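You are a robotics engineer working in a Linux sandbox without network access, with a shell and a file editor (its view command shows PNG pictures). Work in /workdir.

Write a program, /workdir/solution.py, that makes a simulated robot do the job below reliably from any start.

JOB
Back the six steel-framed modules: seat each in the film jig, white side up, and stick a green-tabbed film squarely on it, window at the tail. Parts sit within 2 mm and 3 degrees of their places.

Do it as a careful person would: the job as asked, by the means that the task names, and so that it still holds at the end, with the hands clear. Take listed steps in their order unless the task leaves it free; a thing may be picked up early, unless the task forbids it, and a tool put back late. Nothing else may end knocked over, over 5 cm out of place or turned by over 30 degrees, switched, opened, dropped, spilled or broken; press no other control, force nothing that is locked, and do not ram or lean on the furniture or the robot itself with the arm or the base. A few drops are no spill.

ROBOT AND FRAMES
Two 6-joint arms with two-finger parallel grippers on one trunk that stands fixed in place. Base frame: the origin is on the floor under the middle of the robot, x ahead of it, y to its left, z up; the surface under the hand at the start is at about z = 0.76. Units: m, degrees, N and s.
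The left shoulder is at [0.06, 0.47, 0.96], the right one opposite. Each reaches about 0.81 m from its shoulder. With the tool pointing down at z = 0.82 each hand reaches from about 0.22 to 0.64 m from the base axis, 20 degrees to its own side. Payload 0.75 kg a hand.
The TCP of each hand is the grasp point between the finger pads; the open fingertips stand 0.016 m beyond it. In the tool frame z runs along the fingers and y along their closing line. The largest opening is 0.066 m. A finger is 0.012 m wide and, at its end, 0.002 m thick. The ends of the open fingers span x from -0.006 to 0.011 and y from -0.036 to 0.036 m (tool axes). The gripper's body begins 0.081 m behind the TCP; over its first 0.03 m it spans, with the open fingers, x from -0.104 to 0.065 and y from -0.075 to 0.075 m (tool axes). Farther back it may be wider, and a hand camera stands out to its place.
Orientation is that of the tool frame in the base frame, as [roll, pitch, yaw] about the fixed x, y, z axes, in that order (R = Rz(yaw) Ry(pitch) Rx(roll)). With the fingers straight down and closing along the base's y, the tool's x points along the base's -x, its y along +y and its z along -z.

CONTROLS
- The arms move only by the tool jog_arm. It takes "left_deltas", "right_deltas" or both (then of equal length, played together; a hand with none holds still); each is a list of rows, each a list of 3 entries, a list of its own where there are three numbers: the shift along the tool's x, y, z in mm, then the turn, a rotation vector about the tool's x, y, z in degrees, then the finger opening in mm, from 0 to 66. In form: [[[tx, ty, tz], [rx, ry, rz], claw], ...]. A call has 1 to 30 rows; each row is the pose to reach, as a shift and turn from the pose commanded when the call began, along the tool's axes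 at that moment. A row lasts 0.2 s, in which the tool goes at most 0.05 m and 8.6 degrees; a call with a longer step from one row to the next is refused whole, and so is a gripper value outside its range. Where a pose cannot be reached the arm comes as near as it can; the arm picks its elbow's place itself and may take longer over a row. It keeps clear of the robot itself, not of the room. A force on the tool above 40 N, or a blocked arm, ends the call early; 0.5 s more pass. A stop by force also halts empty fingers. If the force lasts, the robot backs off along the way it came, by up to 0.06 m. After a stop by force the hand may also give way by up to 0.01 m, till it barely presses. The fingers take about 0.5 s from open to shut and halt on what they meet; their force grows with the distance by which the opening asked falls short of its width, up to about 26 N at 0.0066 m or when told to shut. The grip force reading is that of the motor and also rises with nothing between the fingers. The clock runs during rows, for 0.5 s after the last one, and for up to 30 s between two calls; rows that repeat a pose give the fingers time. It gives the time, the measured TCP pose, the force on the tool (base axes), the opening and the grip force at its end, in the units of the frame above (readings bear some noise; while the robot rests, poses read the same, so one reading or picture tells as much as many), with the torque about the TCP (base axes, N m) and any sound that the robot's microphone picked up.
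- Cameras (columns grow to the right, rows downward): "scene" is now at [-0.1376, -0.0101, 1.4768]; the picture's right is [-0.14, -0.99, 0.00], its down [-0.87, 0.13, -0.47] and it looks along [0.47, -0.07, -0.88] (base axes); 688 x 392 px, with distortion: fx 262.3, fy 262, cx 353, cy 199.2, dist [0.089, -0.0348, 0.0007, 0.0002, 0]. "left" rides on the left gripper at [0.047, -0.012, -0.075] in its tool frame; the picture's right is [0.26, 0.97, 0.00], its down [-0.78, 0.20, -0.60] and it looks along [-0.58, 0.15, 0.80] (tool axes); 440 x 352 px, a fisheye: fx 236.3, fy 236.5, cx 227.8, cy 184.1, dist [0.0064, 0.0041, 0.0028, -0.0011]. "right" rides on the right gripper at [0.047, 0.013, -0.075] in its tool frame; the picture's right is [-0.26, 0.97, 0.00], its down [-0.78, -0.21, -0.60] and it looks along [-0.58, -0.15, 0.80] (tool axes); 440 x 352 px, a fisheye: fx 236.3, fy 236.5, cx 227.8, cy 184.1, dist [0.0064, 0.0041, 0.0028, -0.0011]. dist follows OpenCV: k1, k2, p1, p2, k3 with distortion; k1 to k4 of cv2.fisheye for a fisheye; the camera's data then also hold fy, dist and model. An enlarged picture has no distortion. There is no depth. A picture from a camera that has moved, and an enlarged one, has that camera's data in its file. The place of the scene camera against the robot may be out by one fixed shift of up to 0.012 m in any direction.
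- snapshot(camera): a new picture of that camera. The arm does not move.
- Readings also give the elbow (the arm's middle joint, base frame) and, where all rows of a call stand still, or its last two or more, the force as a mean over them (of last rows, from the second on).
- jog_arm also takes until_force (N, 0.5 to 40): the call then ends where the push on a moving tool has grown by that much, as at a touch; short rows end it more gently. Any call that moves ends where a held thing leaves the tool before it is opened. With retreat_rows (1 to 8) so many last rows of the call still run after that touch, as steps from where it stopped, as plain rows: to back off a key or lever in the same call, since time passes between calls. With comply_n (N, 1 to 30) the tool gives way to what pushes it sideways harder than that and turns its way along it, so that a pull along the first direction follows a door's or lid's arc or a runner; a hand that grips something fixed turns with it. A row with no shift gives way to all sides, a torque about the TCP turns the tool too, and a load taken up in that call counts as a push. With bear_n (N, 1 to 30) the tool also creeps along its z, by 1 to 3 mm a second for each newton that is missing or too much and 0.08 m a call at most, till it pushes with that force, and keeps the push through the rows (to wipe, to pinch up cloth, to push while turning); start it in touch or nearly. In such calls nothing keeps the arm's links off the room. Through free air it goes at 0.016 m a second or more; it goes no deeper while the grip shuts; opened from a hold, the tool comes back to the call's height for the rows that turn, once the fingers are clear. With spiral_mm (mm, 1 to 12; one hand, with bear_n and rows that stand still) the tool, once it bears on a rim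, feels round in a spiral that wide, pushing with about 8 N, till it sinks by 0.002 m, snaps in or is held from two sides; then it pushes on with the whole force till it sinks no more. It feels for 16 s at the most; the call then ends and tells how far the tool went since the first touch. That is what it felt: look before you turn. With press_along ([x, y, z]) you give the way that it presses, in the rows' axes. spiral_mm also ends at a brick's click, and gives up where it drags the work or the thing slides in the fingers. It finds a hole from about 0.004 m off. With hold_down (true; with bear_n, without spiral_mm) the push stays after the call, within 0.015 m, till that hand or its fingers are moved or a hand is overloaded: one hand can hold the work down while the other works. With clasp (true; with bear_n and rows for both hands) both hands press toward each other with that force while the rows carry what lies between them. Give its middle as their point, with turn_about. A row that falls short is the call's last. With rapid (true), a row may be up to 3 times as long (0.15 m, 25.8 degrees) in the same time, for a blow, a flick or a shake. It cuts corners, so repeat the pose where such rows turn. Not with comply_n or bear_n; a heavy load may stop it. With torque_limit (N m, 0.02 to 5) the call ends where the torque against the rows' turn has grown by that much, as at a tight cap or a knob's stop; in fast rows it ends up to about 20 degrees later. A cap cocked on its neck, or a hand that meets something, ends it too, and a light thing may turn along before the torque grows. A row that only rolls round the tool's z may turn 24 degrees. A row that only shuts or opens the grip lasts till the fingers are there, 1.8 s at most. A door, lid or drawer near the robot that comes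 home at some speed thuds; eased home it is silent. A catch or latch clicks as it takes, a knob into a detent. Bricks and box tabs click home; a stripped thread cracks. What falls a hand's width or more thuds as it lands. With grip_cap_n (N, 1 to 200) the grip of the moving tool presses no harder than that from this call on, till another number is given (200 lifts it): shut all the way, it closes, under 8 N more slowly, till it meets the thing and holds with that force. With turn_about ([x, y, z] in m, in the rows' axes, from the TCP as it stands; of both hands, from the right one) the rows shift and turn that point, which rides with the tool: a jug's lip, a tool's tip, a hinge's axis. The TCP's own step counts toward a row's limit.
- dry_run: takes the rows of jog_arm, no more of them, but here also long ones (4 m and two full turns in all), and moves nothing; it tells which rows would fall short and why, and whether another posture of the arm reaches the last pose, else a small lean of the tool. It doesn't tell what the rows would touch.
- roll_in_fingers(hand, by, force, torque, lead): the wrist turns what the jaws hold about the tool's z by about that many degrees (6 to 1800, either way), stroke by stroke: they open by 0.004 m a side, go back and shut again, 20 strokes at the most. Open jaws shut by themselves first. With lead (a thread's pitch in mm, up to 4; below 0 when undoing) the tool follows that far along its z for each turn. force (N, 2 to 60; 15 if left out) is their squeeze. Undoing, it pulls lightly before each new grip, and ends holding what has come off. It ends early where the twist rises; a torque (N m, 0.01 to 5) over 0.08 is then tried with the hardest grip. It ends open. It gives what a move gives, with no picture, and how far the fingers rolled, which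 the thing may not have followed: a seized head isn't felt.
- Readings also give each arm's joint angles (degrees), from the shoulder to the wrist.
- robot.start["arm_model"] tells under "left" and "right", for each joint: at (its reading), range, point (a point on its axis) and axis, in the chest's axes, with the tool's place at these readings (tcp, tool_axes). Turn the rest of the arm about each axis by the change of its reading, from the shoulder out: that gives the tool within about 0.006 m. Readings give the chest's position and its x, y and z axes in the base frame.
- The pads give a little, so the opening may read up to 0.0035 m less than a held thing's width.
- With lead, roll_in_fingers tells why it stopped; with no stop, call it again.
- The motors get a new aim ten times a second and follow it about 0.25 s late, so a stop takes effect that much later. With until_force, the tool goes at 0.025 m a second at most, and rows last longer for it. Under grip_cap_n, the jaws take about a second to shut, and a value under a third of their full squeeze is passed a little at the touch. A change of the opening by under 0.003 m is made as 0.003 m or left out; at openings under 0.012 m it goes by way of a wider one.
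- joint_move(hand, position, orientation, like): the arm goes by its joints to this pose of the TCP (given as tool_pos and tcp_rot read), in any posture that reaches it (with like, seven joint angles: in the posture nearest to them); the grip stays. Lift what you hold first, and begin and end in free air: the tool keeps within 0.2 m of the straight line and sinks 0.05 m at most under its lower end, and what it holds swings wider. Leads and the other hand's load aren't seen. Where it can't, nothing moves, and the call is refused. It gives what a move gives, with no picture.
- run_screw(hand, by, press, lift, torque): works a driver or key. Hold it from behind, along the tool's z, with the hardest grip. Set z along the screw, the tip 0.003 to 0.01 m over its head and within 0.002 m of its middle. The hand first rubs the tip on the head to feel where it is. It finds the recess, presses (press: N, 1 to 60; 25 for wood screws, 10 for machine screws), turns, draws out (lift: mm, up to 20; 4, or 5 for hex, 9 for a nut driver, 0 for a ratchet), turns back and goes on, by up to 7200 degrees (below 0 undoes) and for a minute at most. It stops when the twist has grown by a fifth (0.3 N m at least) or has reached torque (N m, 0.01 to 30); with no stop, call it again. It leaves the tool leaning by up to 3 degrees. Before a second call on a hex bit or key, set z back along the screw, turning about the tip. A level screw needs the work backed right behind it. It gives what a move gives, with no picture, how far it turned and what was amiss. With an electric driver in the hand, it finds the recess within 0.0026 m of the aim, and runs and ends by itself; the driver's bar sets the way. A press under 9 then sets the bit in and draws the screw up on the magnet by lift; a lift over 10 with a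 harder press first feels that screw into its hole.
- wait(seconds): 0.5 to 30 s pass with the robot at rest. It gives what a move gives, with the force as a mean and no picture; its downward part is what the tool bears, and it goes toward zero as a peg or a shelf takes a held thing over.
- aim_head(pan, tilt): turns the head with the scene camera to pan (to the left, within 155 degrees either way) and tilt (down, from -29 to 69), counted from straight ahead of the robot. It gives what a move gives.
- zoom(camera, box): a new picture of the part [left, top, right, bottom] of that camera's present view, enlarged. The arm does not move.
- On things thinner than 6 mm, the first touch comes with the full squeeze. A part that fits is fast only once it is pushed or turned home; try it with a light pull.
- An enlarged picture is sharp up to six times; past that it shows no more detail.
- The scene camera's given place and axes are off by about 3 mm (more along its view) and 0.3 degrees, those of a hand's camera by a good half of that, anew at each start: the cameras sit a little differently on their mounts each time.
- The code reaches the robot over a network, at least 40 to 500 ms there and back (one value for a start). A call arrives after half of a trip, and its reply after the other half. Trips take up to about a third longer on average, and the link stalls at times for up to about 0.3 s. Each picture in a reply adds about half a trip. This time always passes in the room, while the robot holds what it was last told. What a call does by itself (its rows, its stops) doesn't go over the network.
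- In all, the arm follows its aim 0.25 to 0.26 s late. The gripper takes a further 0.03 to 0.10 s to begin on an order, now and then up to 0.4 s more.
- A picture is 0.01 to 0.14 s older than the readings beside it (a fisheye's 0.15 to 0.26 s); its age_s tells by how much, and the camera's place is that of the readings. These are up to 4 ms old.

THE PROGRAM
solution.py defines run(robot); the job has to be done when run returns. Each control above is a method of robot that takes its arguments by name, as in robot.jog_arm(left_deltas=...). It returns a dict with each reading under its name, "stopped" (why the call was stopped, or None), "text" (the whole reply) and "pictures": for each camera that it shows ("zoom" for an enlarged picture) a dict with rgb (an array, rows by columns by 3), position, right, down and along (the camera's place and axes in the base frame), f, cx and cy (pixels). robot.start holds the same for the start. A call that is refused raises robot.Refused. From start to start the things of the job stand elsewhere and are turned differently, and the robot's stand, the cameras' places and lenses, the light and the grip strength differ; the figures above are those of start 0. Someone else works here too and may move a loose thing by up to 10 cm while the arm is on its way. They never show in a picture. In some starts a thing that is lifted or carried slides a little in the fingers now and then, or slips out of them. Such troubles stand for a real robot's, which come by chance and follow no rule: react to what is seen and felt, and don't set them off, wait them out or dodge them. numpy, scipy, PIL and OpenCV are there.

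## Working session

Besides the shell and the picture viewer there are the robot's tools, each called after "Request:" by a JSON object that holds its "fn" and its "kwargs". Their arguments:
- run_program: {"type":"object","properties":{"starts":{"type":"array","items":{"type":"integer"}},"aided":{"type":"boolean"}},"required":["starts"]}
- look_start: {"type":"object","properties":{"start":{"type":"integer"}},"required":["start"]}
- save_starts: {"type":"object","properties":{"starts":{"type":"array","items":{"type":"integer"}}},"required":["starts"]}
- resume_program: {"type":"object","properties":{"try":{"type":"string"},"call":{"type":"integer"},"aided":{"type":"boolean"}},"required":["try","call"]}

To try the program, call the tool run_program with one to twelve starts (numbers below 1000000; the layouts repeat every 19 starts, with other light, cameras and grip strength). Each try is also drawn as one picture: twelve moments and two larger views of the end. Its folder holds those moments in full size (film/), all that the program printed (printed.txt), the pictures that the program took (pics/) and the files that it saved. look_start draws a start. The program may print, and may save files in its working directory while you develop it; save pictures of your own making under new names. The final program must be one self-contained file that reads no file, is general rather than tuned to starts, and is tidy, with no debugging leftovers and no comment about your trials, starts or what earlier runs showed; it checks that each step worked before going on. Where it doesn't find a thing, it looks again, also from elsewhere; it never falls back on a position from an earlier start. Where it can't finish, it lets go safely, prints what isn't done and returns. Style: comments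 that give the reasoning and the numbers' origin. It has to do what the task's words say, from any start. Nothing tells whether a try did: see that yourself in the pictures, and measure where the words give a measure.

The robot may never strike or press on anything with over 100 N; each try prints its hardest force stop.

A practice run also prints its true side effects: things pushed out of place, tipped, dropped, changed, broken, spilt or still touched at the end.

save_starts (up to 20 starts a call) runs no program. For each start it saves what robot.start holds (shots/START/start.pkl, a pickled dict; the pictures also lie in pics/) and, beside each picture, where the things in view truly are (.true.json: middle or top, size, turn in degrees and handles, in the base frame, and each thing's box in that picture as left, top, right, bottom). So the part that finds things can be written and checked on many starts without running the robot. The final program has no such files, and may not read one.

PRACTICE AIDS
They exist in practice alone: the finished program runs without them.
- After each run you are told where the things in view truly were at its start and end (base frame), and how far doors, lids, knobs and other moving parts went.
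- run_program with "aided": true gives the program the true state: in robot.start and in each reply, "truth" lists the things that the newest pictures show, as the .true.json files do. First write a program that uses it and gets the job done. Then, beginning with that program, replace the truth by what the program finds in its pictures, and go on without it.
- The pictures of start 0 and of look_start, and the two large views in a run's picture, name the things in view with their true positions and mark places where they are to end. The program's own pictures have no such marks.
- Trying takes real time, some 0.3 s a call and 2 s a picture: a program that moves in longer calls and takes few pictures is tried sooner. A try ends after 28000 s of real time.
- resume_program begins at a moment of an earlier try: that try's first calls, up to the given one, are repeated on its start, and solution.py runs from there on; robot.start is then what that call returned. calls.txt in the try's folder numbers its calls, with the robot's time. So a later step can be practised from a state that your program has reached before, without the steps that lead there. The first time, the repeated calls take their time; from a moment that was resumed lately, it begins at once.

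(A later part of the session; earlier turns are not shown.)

View /workdir/v/a.png

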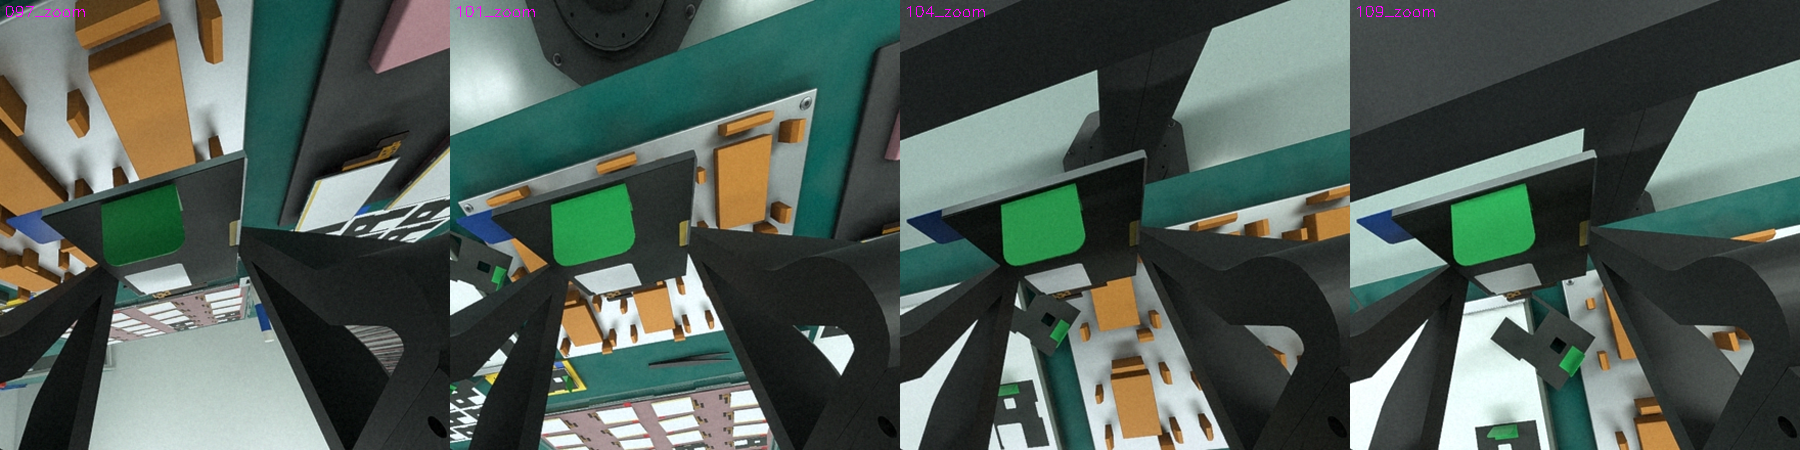

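```bash
cd /workdir && ls && wc -l src/*.py dev/*.py && cat src/1_geometry.py src/2_shapes.py
```

```text
dev
pics
runs
shots
solution.py
src
start0
v
   85 src/1_geometry.py
  178 src/2_shapes.py
  162 src/3_vision.py
  253 src/4_arm.py
   28 dev/base.py
  105 dev/calib_jig.py
   75 dev/calib_part.py
   27 dev/devhead.py
   33 dev/exp1.py
    6 dev/exp2.py
   26 dev/exp3.py
   39 dev/exp4.py
   42 dev/exp5.py
   49 dev/exp6.py
   30 dev/expc.py
   35 dev/geo.py
   24 dev/kin.py
   27 dev/lib.py
   14 dev/mont.py
   11 dev/plot.py
   19 dev/t1.py
 1268 total
import itertools
import heapq

import cv2
import numpy as np
from scipy.spatial.transform import Rotation

MM = 0.001
DEG = np.pi / 180


# ---------------------------------------------------------------- poses
# A pose is a 4 x 4 matrix; a twist is a small shift and turn in a pose's own axes.

def pose(position=(0, 0, 0), turn=(0, 0, 0)):
    result = np.eye(4)
    result[:3, :3] = cv2.Rodrigues(np.array(turn, float))[0]
    result[:3, 3] = position
    return result


def level(position, yaw):
    return pose(position, (0, 0, yaw))


def from_axes(position, axes):
    """The pose with these (rounded) x, y and z axes."""
    u, _, v = np.linalg.svd(np.array(axes, float).T)
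    result = pose(position)
    result[:3, :3] = u @ v
    return result


def inverse(T):
    result = np.eye(4)
    result[:3, :3] = T[:3, :3].T
    result[:3, 3] = -T[:3, :3].T @ T[:3, 3]
    return result


def apply(T, points):
    return np.asarray(points, float) @ T[:3, :3].T + T[:3, 3]


def twisted(T, twist):
    return T @ pose(twist[:3], twist[3:])


def twist_between(A, B):
    """The twist that takes A to B."""
    step = inverse(A) @ B
    return np.r_[step[:3, 3], Rotation.from_matrix(step[:3, :3]).as_rotvec()]


def adjoint(T):
    """Carries a twist from T's own axes to those that T is given in."""
    R, p = T[:3, :3], T[:3, 3]
    return np.block([[R, np.cross(p, R.T).T], [np.zeros((3, 3)), R]])


def raised(T, height):
    return pose((0, 0, height)) @ T


def yaw_of(T):
    return np.arctan2(T[1, 0], T[0, 0])


def tilt_of(T):
    return np.arccos(np.clip(T[2, 2], -1, 1))


def wrapped(angle):
    return (angle + np.pi) % (2 * np.pi) - np.pi


def distance(A, B):
    return np.linalg.norm(A[:3, 3] - B[:3, 3])


def spread(shift_mm, turn_deg):
    """Covariance of a twist, from standard deviations (one number or three)."""
    return np.diag(np.r_[np.ones(3) * shift_mm * MM, np.ones(3) * turn_deg * DEG] ** 2)


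# ---------------------------------------------------------------- the things' shapes
# Sizes are in mm, measured in close pictures from several sides. Every part has its origin
# in the middle of its top, x toward the module's tail (the film's window) and z up.

def box(x, y, z):
    return np.array(list(itertools.product(x, y, z)), float) * MM


def rectangle(x, y, z=0):
    return [(x[0], y[0], z), (x[1], y[0], z), (x[1], y[1], z), (x[0], y[1], z)]


class Shape:
    """Coloured outlines for the exact fit, and coloured spots for the first search."""

    def __init__(self):
        self.lines, self.spots = [], []

    def line(self, a, b, inward, colour, faces=None, weight=1.0):
        """An edge with its colour on the inward side. With the normals of the two faces
        that meet in it, it counts only where it is part of the silhouette."""
        faces = [(0, 0, 1), (0, 0, -1)] if faces is None else faces
        self.lines.append((np.array(a) * MM, np.array(b) * MM, inward, faces, colour, weight))

    def outline(self, corners, colour, skip=(), weight=1.0):
        """A level polygon that has its colour on the left of the way round."""
        corners = np.array(corners, float)
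        for i, (a, b) in enumerate(zip(corners, np.roll(corners, -1, axis=0))):
            if i not in skip:
                self.line(a, b, np.cross((0, 0, 1), b - a), colour, weight=weight)

    def prism(self, base, top, colour, open_top=False):
        """A convex solid between two polygons with matching corners."""
        base, top = np.array(base, float), np.array(top, float)
        middle, count = np.vstack([base, top]).mean(axis=0), len(base)

        def normal(a, b, c):
            n = np.cross(b - a, c - a)
            return n * np.sign(n @ (a - middle))

        sides = [normal(base[i], base[(i + 1) % count], top[i]) for i in range(count)]
        for i in range(count):
            edges = [(base[i], top[i], sides[i - 1])]
            for end in (base,) if open_top else (base, top):
                edges.append((end[i], end[(i + 1) % count], normal(*end[:3])))
            for a, b, other in edges:
                self.line(a, b, middle - a, colour, [sides[i], other])

    def patch(self, points, colour, weight):
        """Points that show this colour (weight > 0) or do not (weight < 0)."""
        self.spots.append((np.array(points, float) * MM, colour, weight))

    def finish(self, pitch_mm):
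        """Samples the edges, leaving out the rounded half millimetre at each corner."""
        samples = []
        for a, b, inward, faces, colour, weight in self.lines:
            length = np.linalg.norm(b - a)
            count = max(1, int(round(length / (pitch_mm * MM))))
            for at in 0.5 * MM + (np.arange(count) + 0.5) / count * (length - MM):
                along = (b - a) / length
                samples.append((a + at * along, along, inward / np.linalg.norm(inward),
                                faces, colour, weight))
        (self.points, self.along, self.inward, self.faces, self.colour,
         self.weight) = map(np.array, zip(*samples))
        self.pitch = pitch_mm * MM
        return self


def grid(x, y, z=0, step=4):
    """Points that fill a level rectangle."""
    axes = [np.linspace(*span, max(1, int(round((span[1] - span[0]) / step)) + 1))
            for span in (x, y)]
    return [(a, b, z) for a in axes[0] for b in axes[1]]


MODULE_HALF = np.array([37.0, 27.5])
MODULE_THICK = 3.0 * MM


def module_shape():
    shape = Shape()
    x, y = (-MODULE_HALF[0], MODULE_HALF[0]), (-MODULE_HALF[1], MODULE_HALF[1])
    # The steel rim, 1 mm wide, looks anything from white to dark, so it counts less.
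    shape.outline(rectangle(x, y), "light", weight=0.4)
    shape.outline(rectangle((-35.9, 36.6), (23.1, 26.2)), "yellow")
    shape.outline(rectangle((-36.4, -22.6), (-39.8, -28), -2.7), "blue", skip=(2,))
    shape.outline([(38.5, -21.5, -1.7), (48.5, -21.5, -1.7), (48.5, -11, -1.7),
                   (41.3, -11, -1.7), (41.3, 9.5, -1.7), (38.5, 9.5, -1.7)],
                  "orange", skip=(1, 5), weight=0.6)
    shape.patch(grid((-33, 33), (-24, 20), step=8), "light", 1.0)
    shape.patch(grid((-33, 33), (24.6, 24.6)), "yellow", 1.0)
    shape.patch(grid((-34, -25), (-38, -30), -2.7, 3), "blue", 1.0)
    shape.patch(grid((40, 47), (-19.5, -13), -1.7, 3), "orange", 0.5)
    shape.patch(grid((-33, 33), (31, 31), step=8) + grid((-17, 33), (-31, -31), step=8)
                + grid((-42, -42), (-24, 24), step=8), "light", -0.5)
    return shape.finish(1.0)


TAB_X, TAB_HALF_WIDTH, TAB_HEIGHT = -34.8, 10.0, 18.5


def film_shape():
    shape = Shape()
    rim = [(-36.5, -27), (35.2, -27), (35.2, -22.8), (31.4, -22.8), (31.4, -24), (7.4, -24),
           (7.4, 3), (36.5, 3), (36.5, 27), (4.1, 27), (4.1, 23.6), (-12.8, 23.6),
           (-12.8, 27), (-36.5, 27)]
    shape.outline([(x, y, 0) for x, y in rim], "black", skip=(3,))
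    shape.outline(rectangle((-20.5, -9.4), (-8.6, 2.6))[::-1], "black")
    y, top = TAB_HALF_WIDTH, TAB_HEIGHT
    shape.outline(rectangle((TAB_X, -24.9), (-y, y)), "green", skip=(3,))
    for a, b, inward in [((-y, 1), (-y, top - 3), (0, 1, 0)), ((y, 1), (y, top - 3), (0, -1, 0)),
                         ((3 - y, top), (y - 3, top), (0, 0, -1))]:
        shape.line((TAB_X, *a), (TAB_X, *b), np.array(inward), "green", weight=0.3)
    shape.patch(grid((-34, 34), (13, 21), step=6) + grid((-34, 5), (-24, -13), step=6)
                + grid((-6, 5), (-8, 8), step=6), "black", 1.5)
    shape.patch(grid((11, 35), (-20, 0), step=6) + grid((-17, -13), (-5, -1)), "black", -0.6)
    shape.patch(grid((-34, 34), (30, 30), step=6) + grid((-34, 34), (-30, -30), step=6)
                + grid((40, 40), (5, 25), step=6) + grid((-40, -40), (-25, 25), step=6),
                "black", -0.7)
    shape.patch(grid((-32, -27), (-8, 8)) + [(TAB_X, b, c) for b in (-7, 0, 7) for c in (5, 10, 15)],
                "green", 0.8)
    return shape.finish(1.0)


# The jig's origin lies level with the tops of its six pedestals, 22 mm over the bench.
BENCH_Z = 0.76
JIG_Z = BENCH_Z + 22 * MM
NESTS = [(x * MM, y * MM) for x in (-53, 53) for y in (-88, 0, 88)]
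POST_TOP = 7.2
# Guide posts of a nest: the axis across them, their side, and their span along the other axis.
POSTS = [(1, 1, (-34, -22)), (1, 1, (22, 34)), (1, -1, (-21, -13)), (1, -1, (22, 34)),
         (0, -1, (-14, 14)), (0, 1, (14, 26))]
NEST_HALF = (37.35, 27.75)


def jig_shape():
    shape, floor, tops, gaps = Shape(), -11.75, [], []
    for x, y in np.array(NESTS) / MM:
        shift = np.array([x, y, 0])
        shape.prism(*(rectangle((-29.85, 29.85), (-17.85, 17.85), z) + shift
                      for z in (floor, -0.2)), "orange")
        for axis, side, span in POSTS:
            # 6 mm thick, with a lead-in of 2.5 mm over the top 3.7 mm.
            section = [(0, floor), (6.05, floor), (6.05, POST_TOP), (2.5, POST_TOP), (0, 3.5)]
            ends = np.array([[(side * (NEST_HALF[axis] + out), at, z) for out, z in section]
                             for at in span])
            ends = (ends[..., [1, 0, 2]] if axis else ends) + shift
            shape.prism(*ends, "orange")
            tops += [ends[:, 2:].mean(axis=(0, 1)), ends.mean(axis=(0, 1))]
        shape.patch(grid((-26, 26), (-14, 14), step=13) + shift, "orange", 1 / 6)
        gaps += list(grid((0, 10), (-50, 50), floor, 10) + shift)
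    shape.patch(tops, "orange", 1.0)
    shape.patch([p for p in gaps if abs((p[1] + 44) % 88 - 44) > 28], "orange", -1.0)
    return shape.finish(1.5)


# A finger is a wedge with a slight toe-in. The middle of its 10 mm tip, in tool axes:
TIP = np.array([4.0, 0.0, 16.0]) * MM


def finger_section(opening_mm, side, back_mm):
    """The corners of a finger's cross-section, so far back from its tip."""
    x = (-0.9 - 0.35 * back_mm, 8.9 + 0.24 * back_mm)
    y = side * (opening_mm / 2 + np.array([0.24 + 0.09 * back_mm, 2.0 + 0.35 * back_mm]))
    return rectangle(x, y, 16 - back_mm)


def fingertips_shape(opening_mm):
    shape = Shape()
    for side in (-1, 1):
        shape.prism(finger_section(opening_mm, side, 0), finger_section(opening_mm, side, 25),
                    "black", open_top=True)
    return shape.finish(1.0)


MODULE, FILM, JIG = module_shape(), film_shape(), jig_shape()
```

```bash
cd /workdir && cat src/3_vision.py src/4_arm.py
```

```text
# ---------------------------------------------------------------- seeing

def ramp(value, low, high):
    return np.clip((value - low) / (high - low), 0, 1)


class View:
    """An enlarged picture (these have no distortion) and the pose of its camera."""

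    def __init__(self, picture):
        self.f, self.centre = picture["f"], np.array([picture["cx"], picture["cy"]])
        self.camera = from_axes(picture["position"],
                                [picture[axis] for axis in ("right", "down", "along")])
        self.rgb = cv2.GaussianBlur(picture["rgb"].astype(np.float32), (0, 0), 0.7)
        self.size = np.array(self.rgb.shape[1::-1])
        self.hidden = np.zeros(self.rgb.shape[:2], np.uint8)
        self.colours = self._colours()

    def _colours(self):
        """How much each pixel looks like each colour, 0 to 1. Hues are ratios, taken after
        balancing on the palest pixels, so that light and colour cast matter little."""
        rgb = cv2.GaussianBlur(self.rgb, (0, 0), 0.5)
        low, high = rgb.min(axis=2), rgb.max(axis=2)
        pale = (low > 0.7 * high) & (low > 110) & (high < 245)
        if pale.sum() > 500:
            white = np.median(rgb[pale], axis=0)
            rgb = rgb * (white.mean() / white)
        r, g, b = np.moveaxis(rgb, 2, 0)
        low, high = rgb.min(axis=2), rgb.max(axis=2)
        scale = high + 15
        grey = 1 - ramp((high - low) / scale, 0.2, 0.36)
        warm = ramp((r - b) / scale, 0.18, 0.34)
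        reddish = ramp((r - g) / (np.abs(r - b) + 5), 0.26, 0.42)
        return {"orange": warm * reddish,
                "yellow": ramp((np.minimum(r, g) - b) / scale, 0.12, 0.28) * (1 - reddish),
                "blue": ramp((b - np.maximum(r, g)) / scale, 0.12, 0.26),
                "green": ramp((g - np.maximum(r, b)) / scale, 0.13, 0.27),
                "black": grey * (1 - ramp(high, 80, 125)),
                "light": np.maximum(grey, warm * (1 - reddish)) * ramp(high, 75, 125)}

    def project(self, points):
        """Pixels of points in the base frame; what is behind the camera falls far outside."""
        local = apply(inverse(self.camera), points)
        return self.f * local[..., :2] / np.maximum(local[..., 2:], 1e-4) + self.centre

    def on_plane(self, pixel, z):
        ray = self.camera[:3, :3] @ np.r_[(np.asarray(pixel) - self.centre) / self.f, 1]
        return self.camera[:3, 3] + ray * (z - self.camera[2, 3]) / ray[2]

    def hide(self, points):
        """Marks what a convex thing with these corners covers, plus two pixels."""
        hull = cv2.convexHull(np.clip(self.project(points), -5000, 5000).astype(np.int32))
        cv2.fillConvexPoly(self.hidden, hull, 1)
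        cv2.polylines(self.hidden, [hull], True, 1, 5)

    def sample(self, image, pixels, outside=0):
        pixels = np.clip(pixels, -9, 9999).astype(np.float32)
        flat = pixels.reshape(-1, pixels.shape[-2], 2)
        values = np.concatenate([cv2.remap(image, flat[i:i + 30000], None, cv2.INTER_LINEAR,
                                           borderValue=outside)
                                 for i in range(0, len(flat), 30000)])
        return values.reshape(pixels.shape[:-1] + image.shape[2:])

    def shows(self, pixels):
        return self.sample(self.hidden, pixels, outside=1) == 0

    def match(self, shape, poses):
        """How well the shape's spots agree with the picture at each pose, -1 to 1."""
        poses = np.asarray(poses)
        score, total = 0, 0
        for points, colour, weight in shape.spots:
            pixels = self.project(points @ poses[:, :3, :3].transpose(0, 2, 1)
                                  + poses[:, None, :3, 3])
            agree = (2 * self.sample(self.colours[colour], pixels) - 1) * self.shows(pixels)
            score, total = score + weight * agree.mean(axis=1), total + abs(weight)
        return score / total

    def search(self, shape, guess, reach, step, yaws):
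        """The best match on a grid of shifts and turns about the guess, and its score."""
        count = int(round(reach / step))
        shifts = np.array([(x, y, 0) for x in range(-count, count + 1)
                           for y in range(-count, count + 1)]) * step
        poses = np.repeat([guess @ level((0, 0, 0), yaw) for yaw in yaws], len(shifts), axis=0)
        poses[:, :3, 3] += np.tile(shifts, (len(yaws), 1))
        scores = self.match(shape, poses)
        return poses[scores.argmax()], scores.max()

    def _silhouette(self, shape, T):
        """The shape's edge samples in sight: indices, pixels, outward normals, spacing."""
        eye = apply(inverse(T), self.camera[:3, 3])
        facing = np.einsum("nfk,nk->nf", shape.faces, eye - shape.points)
        index = np.flatnonzero(facing[:, 0] * facing[:, 1] <= 0)
        pixels = self.project(apply(T, shape.points[index]))
        keep = self.shows(pixels[None])[0] & (np.abs(pixels - self.size / 2)
                                              < self.size / 2 - 4).all(axis=1)
        index, pixels = index[keep], pixels[keep]
        along, inward = (self.project(apply(T, shape.points[index] + 1e-4 * way[index])) - pixels
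                         for way in (shape.along, shape.inward))
        length = np.linalg.norm(along, axis=1) + 1e-9
        normals = along[:, ::-1] * (1, -1) / length[:, None]
        normals *= np.where((normals * inward).sum(axis=1) > 0, -1, 1)[:, None]
        return index, pixels, normals, length * shape.pitch / 1e-4

    def _edges(self, pixels, normals, colours, reach):
        """How far along each normal its colour ends (pixels), and where it does at all.
        The colour picks the edge; the steepest change of the picture places it."""
        steps = np.arange(-reach - 2, reach + 2.01, 0.5)
        line = pixels[:, None] + steps[None, :, None] * normals[:, None]
        inside = np.zeros(line.shape[:2], np.float32)
        for colour in set(colours):
            inside[colours == colour] = self.sample(self.colours[colour], line[colours == colour])
        rgb = self.sample(self.rgb, line)
        slope = np.linalg.norm(np.gradient(rgb, axis=1), axis=2)
        ends = np.zeros_like(inside)
        ends[:, 4:-4] = inside[:, :-8] * (1 - inside[:, 8:])
        ends *= self.shows(line)
        peak = (slope >= np.roll(slope, 1, axis=1)) & (slope > np.roll(slope, -1, axis=1))
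        merit = ends * peak * np.sqrt(slope) * np.exp(-0.7 * (steps / reach) ** 2)
        best, row = np.clip(merit.argmax(axis=1), 1, len(steps) - 2), np.arange(len(pixels))
        before, at, after = (slope[row, best + i] for i in (-1, 0, 1))
        fine = 0.25 * (before - after) / np.minimum(before - 2 * at + after, -1e-6)
        return steps[best] + np.clip(fine, -0.5, 0.5), (ends[row, best] > 0.3) & (at > 2)

    def fit(self, shape, start, expected, covariance, reach=10):
        """Moves the shape from start till its outlines lie on the picture's edges, weighed
        against the expected pose and its covariance. Edges far from the rest are ignored."""
        T, prior = start, np.linalg.inv(covariance)
        result = Fit(T, np.zeros((6, 6)), 0.0, 0.0)
        for reach in [r for r in (16, 10, 7, 5) if r <= reach] + [3.5, 2.5, 2.5]:
            index, pixels, normals, spacing = self._silhouette(shape, T)
            if len(index) < 10:
                break
            shift, found = self._edges(pixels, normals, shape.colour[index], reach)
            points, normals = shape.points[index][found], normals[found]
            goal = (pixels[found] + shift[found, None] * normals)
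            length = (shape.weight[index] * spacing)[found]
            for _ in range(4):
                to_camera = inverse(self.camera) @ T
                local = apply(to_camera, points)
                miss = ((goal - self.project(apply(T, points))) * normals).sum(axis=1)
                pull = np.c_[normals, -(normals * local[:, :2]).sum(axis=1) / local[:, 2]]
                pull = pull * self.f / local[:, 2:] @ to_camera[:3, :3]
                jacobian = np.c_[pull, np.cross(points, pull)]
                # An edge 60 pixels long is taken to be good to 0.3 pixels.
                weight = length / 60 / 0.3 ** 2 / (1 + (miss / (0.45 * reach)) ** 2) ** 2
                information = jacobian.T @ (jacobian * weight[:, None])
                T = twisted(T, np.linalg.solve(
                    information + prior,
                    jacobian.T @ (weight * miss) - prior @ twist_between(expected, T)))
            good = spacing[found][np.abs(miss) < 1].sum()
            result = Fit(T, information, good / spacing.sum(), good)
        return result


class Fit:
    """A fitted pose, what the picture tells about it (an inverse covariance), and how much
    of the outline in sight lies on edges: as a share and in pixels."""

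    def __init__(self, T, information, share, length):
        self.pose, self.information, self.share, self.length = T, information, share, length


# ---------------------------------------------------------------- the arms

class Linkage:
    """An arm's geometry. Its six angles are the heading of the arm's plane, the upper arm's
    slope, the elbow's bend, and the wrist's roll, pitch and roll."""

    # The joints' ranges less a margin; the pitch keeps 20 degrees off the wrist's singularity.
    LOW = np.array([-120, 9.5, 10, -160, 20, -168]) * DEG
    HIGH = np.array([120, 150, 150, 160, 120, 168]) * DEG

    def __init__(self, start, side):
        model = start["arm_model"][side]
        chest = from_axes(start["chest position"], start["chest axes"])
        joints = apply(chest, [*model["point"], model["tcp"]])[[1, 3, 5, 7]]
        self.shoulder = joints[0]
        self.upper, self.fore, self.hand = np.linalg.norm(np.diff(joints, axis=0), axis=1)

    def frames(self, angles):
        """The frame after each joint, and the tool's."""
        steps = [pose(self.shoulder, (0, 0, angles[0])), pose(turn=(0, -angles[1], 0)),
                 pose((self.upper, 0, 0), (0, angles[2], 0)),
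                 pose((self.fore, 0, 0), (angles[3], 0, 0)), pose(turn=(0, angles[4], 0)),
                 pose(turn=(angles[5], 0, 0)), pose((self.hand, 0, 0), (0, np.pi / 2, 0))]
        return list(itertools.accumulate(steps, np.matmul))

    def tool(self, angles):
        return self.frames(angles)[-1]

    def jacobian(self, angles):
        """The tool's twist per turn of each joint."""
        *frames, tool = self.frames(angles)
        axes = [(0, 0, 1), (0, -1, 0), (0, 1, 0), (1, 0, 0), (0, 1, 0), (1, 0, 0)]
        return np.array([adjoint(inverse(tool) @ frame)[:, 3:] @ axis
                         for frame, axis in zip(frames, axes)]).T

    def angles(self, tool):
        """The angles for a pose of the tool; out of reach they leave the arm straight."""
        x, y, z = tool[:3, 3] - self.hand * tool[:3, 2] - self.shoulder
        a, b, heading = self.upper, self.fore, np.arctan2(y, x)
        bend = np.arccos(np.clip((x * x + y * y + z * z - a * a - b * b) / (2 * a * b), -1, 1))
        slope = np.arctan2(z, np.hypot(x, y)) + np.arctan2(b * np.sin(bend), a + b * np.cos(bend))
        forearm = pose(turn=(0, 0, heading)) @ pose(turn=(0, bend - slope, 0))
        m = forearm.T @ tool @ pose(turn=(0, -np.pi / 2, 0))
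        return np.array([heading, slope, bend, np.arctan2(m[1, 0], -m[2, 0]),
                         np.arccos(np.clip(m[0, 0], -1, 1)), np.arctan2(m[0, 1], m[0, 2])])

    def room(self, angles):
        """How far the joint nearest to its limit is from it."""
        return min((angles - self.LOW).min(), (self.HIGH - angles).min())


class Deviation:
    """A Kalman filter for how far the true hand lies from its reading: an offset in each joint,
    sag of shoulder and elbow, a shift of the base, and a rest that holds only nearby."""

    NEARBY = spread(2.0, 0.6)

    def __init__(self, linkage):
        self.linkage, self.last = linkage, None
        self.state = np.zeros(17)
        self.covariance = np.zeros((17, 17))
        self.covariance[:11, :11] = np.diag(np.r_[[1.0 * DEG] * 3, [2.5 * DEG] * 3,
                                                  [1.0 * DEG] * 2, [6 * MM] * 3] ** 2)
        self.covariance[11:, 11:] = self.NEARBY

    def _effect(self, reading):
        """The tool's twist per unit of each state."""
        angles = self.linkage.angles(reading)
        joints, frames = self.linkage.jacobian(angles), self.linkage.frames(angles)
        levers = [np.linalg.norm((reading - frames[i])[:2, 3]) / 0.5 for i in (1, 2)]
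        shift = np.vstack([reading[:3, :3].T, np.zeros((3, 3))])
        return np.hstack([joints, joints[:, 1:3] * levers, shift, np.eye(6)])

    def true(self, reading):
        return twisted(reading, self._effect(reading) @ self.state)

    def reading(self, true):
        reading = true
        for _ in range(3):
            reading = reading @ inverse(self.true(reading)) @ true
        return reading

    def uncertainty(self, reading):
        """Lets the nearby part fade with the way gone, and gives the covariance of the twist."""
        if self.last is not None:
            step = twist_between(self.last, reading)
            kept = np.exp(-np.linalg.norm(step[:3]) / 0.3 - np.linalg.norm(step[3:]) / 1.0 - 0.003)
            fade = np.r_[np.ones(11), np.full(6, kept)]
            self.state *= fade
            self.covariance *= np.outer(fade, fade)
            self.covariance[11:, 11:] += (1 - kept ** 2) * self.NEARBY
        self.last = reading
        effect = self._effect(reading)
        return effect @ self.covariance @ effect.T

    def learn(self, reading, seen, covariance):
        effect = self._effect(reading)
        gain = self.covariance @ effect.T @ np.linalg.inv(
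            effect @ self.covariance @ effect.T + covariance)
        self.state = self.state + gain @ (twist_between(reading, seen) - effect @ self.state)
        self.covariance = self.covariance - gain @ effect @ self.covariance


class Arm:
    """Moves one arm to true poses. Friction makes each joint trail its command by a lag that
    depends on the way it turns, so commands lead by that lag, which is learnt as the arm goes."""

    # Lags as measured in free air at half a metre's reach, turning down and turning up.
    LAGS = np.array([[-0.16, 0.35, -0.9, -0.15, -0.15, -0.1], [0.16, 1.9, -0.15, 0.15, 0.15, 0.1]]) * DEG
    # Errors under these are left alone; they move the fingertips by 0.3 mm or so.
    CLOSE = np.array([0.04, 0.04, 0.06, 0.1, 0.1, 0.2]) * DEG

    def __init__(self, robot, side):
        self.robot, self.side = robot, side
        self.linkage = Linkage(robot.start, side)
        self.deviation = Deviation(self.linkage)
        self.lags, self.ways = self.LAGS.copy(), np.zeros(6)
        self.claw, self.command = 66.0, None
        self._read(robot.start)
        camera = robot.start["pictures"][side]
        self.given_mount = inverse(self.reading) @ from_axes(
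            camera["position"], [camera[axis] for axis in ("right", "down", "along")])
        self.mount = self.given_mount

    def _read(self, reply):
        turn = Rotation.from_euler("xyz", reply[self.side + "_tcp_rot"], degrees=True)
        self.reading = pose(reply[self.side + "_tool_pos"], turn.as_rotvec())
        self.opening = reply[self.side + "_gripper_width"] / MM
        self.reply = reply

    @property
    def pose(self):
        return self.deviation.true(self.reading)

    def angles_for(self, true):
        return self.linkage.angles(self.deviation.reading(true))

    def set_command(self, angles):
        """An absolute move. Jogs are relative to the command, which this makes known."""
        self.command, self.ways = self.linkage.tool(angles), np.zeros(6)
        turn = Rotation.from_matrix(self.command[:3, :3]).as_euler("xyz", degrees=True)
        self._read(self.robot.joint_move(
            hand=self.side, position=self.command[:3, 3].tolist(), orientation=turn.tolist(),
            like=self.reply[self.side + "_joint angles"]))

    def _jog(self, commands, **options):
        """Sends joint commands as rows, 30 to a call; False if the robot stopped them."""
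        for first in range(0, len(commands), 30):
            poses = [self.linkage.tool(angles) for angles in commands[first:first + 30]]
            steps = [twist_between(self.command, T) for T in poses]
            rows = [[(step[:3] / MM).tolist(), (step[3:] / DEG).tolist(), float(self.claw)]
                    for step in steps]
            self._read(self.robot.jog_arm(**{self.side + "_deltas": rows}, **options))
            self.command = poses[-1]
            if self.reply["stopped"]:
                self.command, self.ways = self.reading, np.zeros(6)
                return False
        return True

    def _load(self, angles):
        """Factors on the lags: lifting the shoulder takes more the farther out the hand is."""
        factors = np.ones((2, 6))
        factors[1, 1] = np.linalg.norm(self.linkage.tool(angles)[:2, 3] - self.linkage.shoulder[:2]) / 0.5
        return factors

    def follow(self, path, learn=True):
        """Goes through these joint angles, a row each, and rests for two rows."""
        at = self.linkage.angles(self.reading)
        lead, moved, commands = self.linkage.angles(self.command) - at, np.zeros(6, bool), []
        for angles in path:
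            step = np.where(np.abs(angles - at) > self.CLOSE, angles - at, 0)
            down, up = self.lags * self._load(angles)
            # A joint that goes on the same way keeps its present lag for the first degree.
            kept = np.exp(-np.abs(step) / DEG) * ((step == 0) | (step * self.ways > 0))
            lead = kept * lead + (1 - kept) * np.where(step > 0, up, down)
            self.ways = np.where(step == 0, self.ways, np.sign(step))
            at, moved = at + step, moved | (step != 0)
            commands.append(at + lead)
        if not self._jog(commands + commands[-1:] * 2):
            return False
        if learn:
            lag = (commands[-1] - self.linkage.angles(self.reading)) / self._load(at)
            self.lags += 0.25 * (lag - self.lags) * (moved & (self.ways == [[-1], [1]]))
        return True

    def line(self, goal, pace_mm=8, learn=True):
        """Moves straight to the true pose."""
        start = self.reading
        twist = twist_between(start, self.deviation.reading(goal))
        count = int(max(np.linalg.norm(twist[:3]) / (pace_mm * MM),
                        np.linalg.norm(twist[3:]) / (4 * DEG))) + 1
        return self.follow([self.linkage.angles(twisted(start, twist * (i + 1) / count))
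                            for i in range(count)], learn)

    def settle(self, goal, within_mm=0.6, tries=4):
        """Moves straight to the true pose and corrects what the friction left over."""
        for _ in range(tries):
            if not self.line(goal):
                return False
            if distance(self.pose, goal) < within_mm * MM:
                break
        return True

    def travel(self, goal):
        start, end = self.linkage.angles(self.reading), self.angles_for(goal)
        poses = [self.linkage.tool(start + (end - start) * t) for t in np.linspace(0, 1, 11)]
        steps = np.array([twist_between(*pair) for pair in zip(poses, poses[1:])])
        count = int(16 * max(np.linalg.norm(steps[:, :3], axis=1).max() / (30 * MM),
                             np.linalg.norm(steps[:, 3:], axis=1).max() / (6.5 * DEG))) + 2
        shares = (1 - np.cos(np.linspace(0, np.pi, count + 1)[1:])) / 2
        return self.follow([start + (end - start) * t for t in shares])

    def grip(self, claw, rows=5, **options):
        self.claw = claw
        return self._jog([self.linkage.angles(self.command)] * rows, **options)

    def look(self, box=(100, 10, 340, 250)):
        """A picture from the hand, with its camera where it is believed to be."""
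        view = View(self.robot.zoom(camera=self.side, box=list(box))["pictures"]["zoom"])
        self.reading = view.camera @ inverse(self.given_mount)
        self.doubt = self.deviation.uncertainty(self.reading)
        view.camera = self.pose @ self.mount
        return view

    def hide_fingers(self, view):
        for side in (-1, 1):
            corners = [finger_section(self.opening, side, back) for back in (0, 70)]
            view.hide(apply(self.pose, np.vstack(corners) * MM))

    def calibrate(self):
        """The camera sits some 2 mm off its given place; the fingertips show by how much."""
        view = self.look()
        fit = view.fit(fingertips_shape(self.opening), self.pose, self.pose, spread(3, 0.1), 16)
        if fit.share > 0.5:
            self.mount = inverse(fit.pose) @ view.camera
        return fit.share > 0.5

    def expect(self, T, covariance):
        """The covariance of where a thing will seem to be, given the doubt about the hand."""
        carry = adjoint(inverse(T) @ self.pose)
        return covariance + carry @ self.doubt @ carry.T

    def orient(self, view, fit, T, covariance):
        """Learns from a thing that is known to be at T, and gives its pose as seen after that."""
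        seen = inverse(view.camera) @ fit.pose
        carry = adjoint(inverse(self.pose) @ fit.pose)
        blur = np.linalg.inv(fit.information + np.linalg.inv(spread(100, 30)))
        self.deviation.learn(self.reading, T @ inverse(fit.pose) @ self.pose,
                             carry @ (covariance + blur) @ carry.T)
        view.camera = self.pose @ self.mount
        return view.camera @ seen
```

```bash
cd /workdir && cat dev/devhead.py dev/expc.py dev/exp3.py dev/lib.py dev/mont.py
```

```text
# ---- DEV ONLY
import pickle, time
np.set_printoptions(linewidth=220,precision=2,suppress=True)
def tw(t): return np.r_[t[:3]*1000,t[3:]/DEG]
def pp(T): return np.r_[T[:3,3]*1000,Rotation.from_matrix(T[:3,:3]).as_euler('xyz',degrees=True)]
DEVLOG=[]
def devlog(*a):
    DEVLOG.append(a)
    with open('dev.pkl','ab') as f: pickle.dump(a,f)
def draw(view,items,scale=2):
    im=cv2.resize(np.clip(view.rgb,0,255).astype(np.uint8)[:,:,::-1],None,fx=scale,fy=scale,interpolation=cv2.INTER_CUBIC)
    h=cv2.resize(view.hidden,None,fx=scale,fy=scale,interpolation=cv2.INTER_NEAREST)>0; im[h,0]=np.minimum(im[h,0].astype(int)+40,255)
    for shape,T in items:
        i,px,n,sp=view._silhouette(shape,T)
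        if len(i)==0: continue
        d,ok=view._edges(px,n,shape.colour[i],2.5)
        for u,o,dd in zip(px,ok,d): cv2.circle(im,tuple(np.round((u+.5)*scale-.5).astype(int)),1 if scale>1 else 0,((0,255,0) if abs(dd)<1 else (0,255,255)) if o else (255,0,255),-1)
    return im
_jog0=Arm._jog
def _jog(self,commands,**o):
    q0=self.linkage.angles(self.reading); lags=self.lags.copy()
    ok=_jog0(self,commands,**o); r=self.reply
    devlog('jog',self.side,q0,np.array(commands),self.linkage.angles(self.reading),lags,{k:v for k,v in r.items() if k.startswith(self.side)},r['time_s'],r['stopped'])
    if not ok: print('   STOP',r['stopped'])
    return ok
Arm._jog=_jog
N=[0]
def save(v,items,name):
    N[0]+=1; cv2.imwrite(f'o{N[0]:02d}_{name}.jpg',draw(v,items))
DOWN=pose(turn=(0,np.pi,0))
def hold(point,yaw,tilt):
    return pose(np.array(point)*MM,(0,0,yaw))@DOWN@pose(turn=(0,tilt,0))@pose(-TIP)
def truth(r,name):
    return [(np.round(np.array(t['centre'])*1000).tolist(),t['yaw'],t['tilt']) for t in r.get('truth',[]) if name in t['name']]
J=level((0.41,-0.05,JIG_Z),0)
def grasp(point,yaw,tilt): return hold(point,yaw,tilt)
def see(A,shape,T,cov,name,reach=0.012):
    v=A.look(); A.hide_fingers(v)
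    g,sc=v.search(shape,T,reach,0.002,np.arange(-6,7,3)*DEG)
    F=v.fit(shape,g,T,A.expect(T,cov),10)
    P=A.orient(v,F,T,cov); print('  see',name,round(sc,2),round(F.share,2),pp(P)); save(v,[(shape,P)],name); return P
def both(A,shape,G,name,rest=None):
    v=A.look(); A.hide_fingers(v); P=A.pose@G
    F=v.fit(shape,P,P,spread(3,4),10); G2=inverse(A.pose)@F.pose
    h=v.hidden.copy(); v.hide(apply(F.pose,box((-38,38),(-28,28),(0,-3))))
    FJ=v.fit(JIG,J,J,A.expect(J,spread(.1,.05)),10)
    if FJ.share>0.4: A.orient(v,FJ,J,spread(.1,.05))
    print('  both',name,round(F.share,2),round(F.length),round(FJ.share,2),round(FJ.length),'slip',tw(twist_between(G,G2)),'part',pp(A.pose@G2),'w',A.opening,A.reply[A.side+'_grip_force']); v.hidden=h
    save(v,[(shape,A.pose@G2),(JIG,J)],name); return G2
def setup(robot):
    L,R=Arm(robot,'left'),Arm(robot,'right')
    for A,s in((L,1),(R,-1)):
        A.calibrate(); A.set_command(A.linkage.angles(pose((0.3,0.45*s,1.03))@DOWN))
    return L,R
def go(A,G,name='',**k):
    A.settle(G,**k); print('  at',name,tw(twist_between(G,A.pose)),A.reply[A.side+'_force'])
def run(robot):
    L,R=setup(robot); A=L
    A.travel(hold((357,38,850),0,0)); see(A,JIG,J,spread(.1,.05),'jig',0.02)
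    M=level((0.351-0.010,0.158+0.005,0.78),5*DEG); g=grasp((2,0,-6),0,0)
    A.travel(raised(M@g,0.04)); M=see(A,MODULE,M,spread((3,3,.5),(.3,.3,2)),'mod')
    go(A,raised(M@g,0.014)); M=see(A,MODULE,M,spread((1,1,.5),(.3,.3,1)),'mod')
    go(A,M@g,'grasp',within_mm=1); G=inverse(A.pose)@M
    A.grip(45); print(A.opening,A.reply['left_grip_force'],A.reply['left_force']); G=both(A,MODULE,G,'closed')
    A.line(raised(A.pose,0.025)); G=both(A,MODULE,G,'lifted')
    Nn=J@pose((-0.053,0.088,MODULE_THICK))
    A.travel(raised(Nn,0.025)@inverse(G)); go(A,raised(Nn,0.011)@inverse(G)); G=both(A,MODULE,G,'hover')
    go(A,raised(Nn,0.010)@inverse(G),within_mm=0.8); A.line(raised(Nn,0.000)@inverse(G),pace_mm=3); print('  part',pp(A.pose@G)); G=both(A,MODULE,G,'down')
    A.grip(64); A.line(raised(A.pose,0.03)); see(A,MODULE,Nn,spread(1,1),'seated',0.004); print(truth(robot.wait(seconds=0.5),'module'))
    A.travel(pose((0.3,0.45,1.03))@DOWN)
    A=R
    A.travel(hold((357,-138,850),0,0)); see(A,JIG,J,spread(.1,.05),'jig',0.02)
    Fm=level((0.374,-0.322,0.7745),0); g=grasp((TAB_X,0,6),-90*DEG,25*DEG); A.claw=20
    print(A.angles_for(Fm@g)/DEG)
    A.travel(raised(Fm@g,0.04)); Fm=see(A,FILM,Fm,spread((3,3,.5),(.3,.3,2)),'film')
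    go(A,raised(Fm@g,0.018)); Fm=see(A,FILM,Fm,spread((1,1,.5),(.3,.3,1)),'film')
    go(A,Fm@g,'grasp',within_mm=1); G=inverse(A.pose)@Fm
    A.grip(0); print(A.opening,A.reply['right_grip_force'],A.reply['right_force']); G=both(A,FILM,G,'closed')
    A.line(raised(A.pose,0.035)); G=both(A,FILM,G,'lifted')
    A.travel(raised(Nn,0.025)@inverse(G)); go(A,raised(Nn,0.011)@inverse(G)); G=both(A,FILM,G,'hover')
    go(A,raised(Nn,0.008)@inverse(G),within_mm=0.8); A.line(raised(Nn,0.000)@inverse(G),pace_mm=3); print('  part',pp(A.pose@G)); G=both(A,FILM,G,'down')
    A.grip(14); A.line(raised(A.pose,0.03)); see(A,FILM,Nn,spread(1,1),'laid',0.004); print(truth(robot.wait(seconds=0.5),'film'))
import glob,json,cv2,numpy as np,pickle
for _f in sorted(glob.glob('/workdir/src/[1-9]_*.py')): exec(compile(open(_f).read(),_f,'exec'))
np.set_printoptions(linewidth=200,precision=2,suppress=True)
def load(f):
    c=json.load(open(f+'.json')); c['rgb']=cv2.imread(f+'.png')[:,:,::-1].copy(); return c
def draw(view,items,scale=2):
    im=cv2.resize(np.clip(view.rgb,0,255).astype(np.uint8)[:,:,::-1],None,fx=scale,fy=scale,interpolation=cv2.INTER_CUBIC)
    h=cv2.resize(view.hidden,None,fx=scale,fy=scale,interpolation=cv2.INTER_NEAREST)>0; im[h,0]=np.minimum(im[h,0].astype(int)+50,255)
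    for shape,T in items:
        i,px,n,sp=view._silhouette(shape,T)
        if len(i)==0: continue
        d,ok=view._edges(px,n,shape.colour[i],2.5)
        for u,o,dd in zip(px,ok,d): cv2.circle(im,tuple(np.round((u+.5)*scale-.5).astype(int)),1 if scale>1 else 0,((0,255,0) if abs(dd)<1 else (0,255,255)) if o else (255,0,255),-1)
    return im
def tw(t): return np.r_[t[:3]*1000,t[3:]/DEG]
from mont import mont
def undist(c,box=(100,10,340,250),size=440):
    from geo import proj,camR
    f=315.3; cx,cy=237.6,331.6; R=camR(c)
    u,v=np.meshgrid(np.arange(size),np.arange(size)); P=np.stack([(u-cx)/f,(v-cy)/f,np.ones(u.shape)],-1)@R.T+np.array(c['position'])
    uv=proj(c,P).astype(np.float32); d=dict(c); d.update(rgb=cv2.remap(c['rgb'],uv[...,0],uv[...,1],cv2.INTER_CUBIC),f=f,cx=cx,cy=cy); return d
def loadlog(f):
    out=[]
    with open(f,'rb') as h:
        while True:
            try: out.append(pickle.load(h))
            except EOFError: return out
import sys,cv2,numpy as np
def mont(files,out,cols=2,w=688,label=True):
    ims=[]
    for f in files:
        im=cv2.imread(f) if isinstance(f,str) else f.copy()
        s=w/im.shape[1]; im=cv2.resize(im,None,fx=s,fy=s,interpolation=cv2.INTER_CUBIC if s>1 else cv2.INTER_AREA)
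        if label and isinstance(f,str): cv2.putText(im,f.split('/')[-1][:-4],(4,16),0,0.5,(255,0,255),1)
        ims.append(im)
    h=max(i.shape[0] for i in ims)
    ims=[cv2.copyMakeBorder(i,0,h-i.shape[0],0,w-i.shape[1],0) for i in ims]
    while len(ims)%cols: ims.append(ims[0]*0)
    cv2.imwrite(out,np.vstack([np.hstack(ims[i:i+cols]) for i in range(0,len(ims),cols)]))
if __name__=='__main__':
    mont(sys.argv[4:],sys.argv[1],int(sys.argv[2]),int(sys.argv[3]))
```

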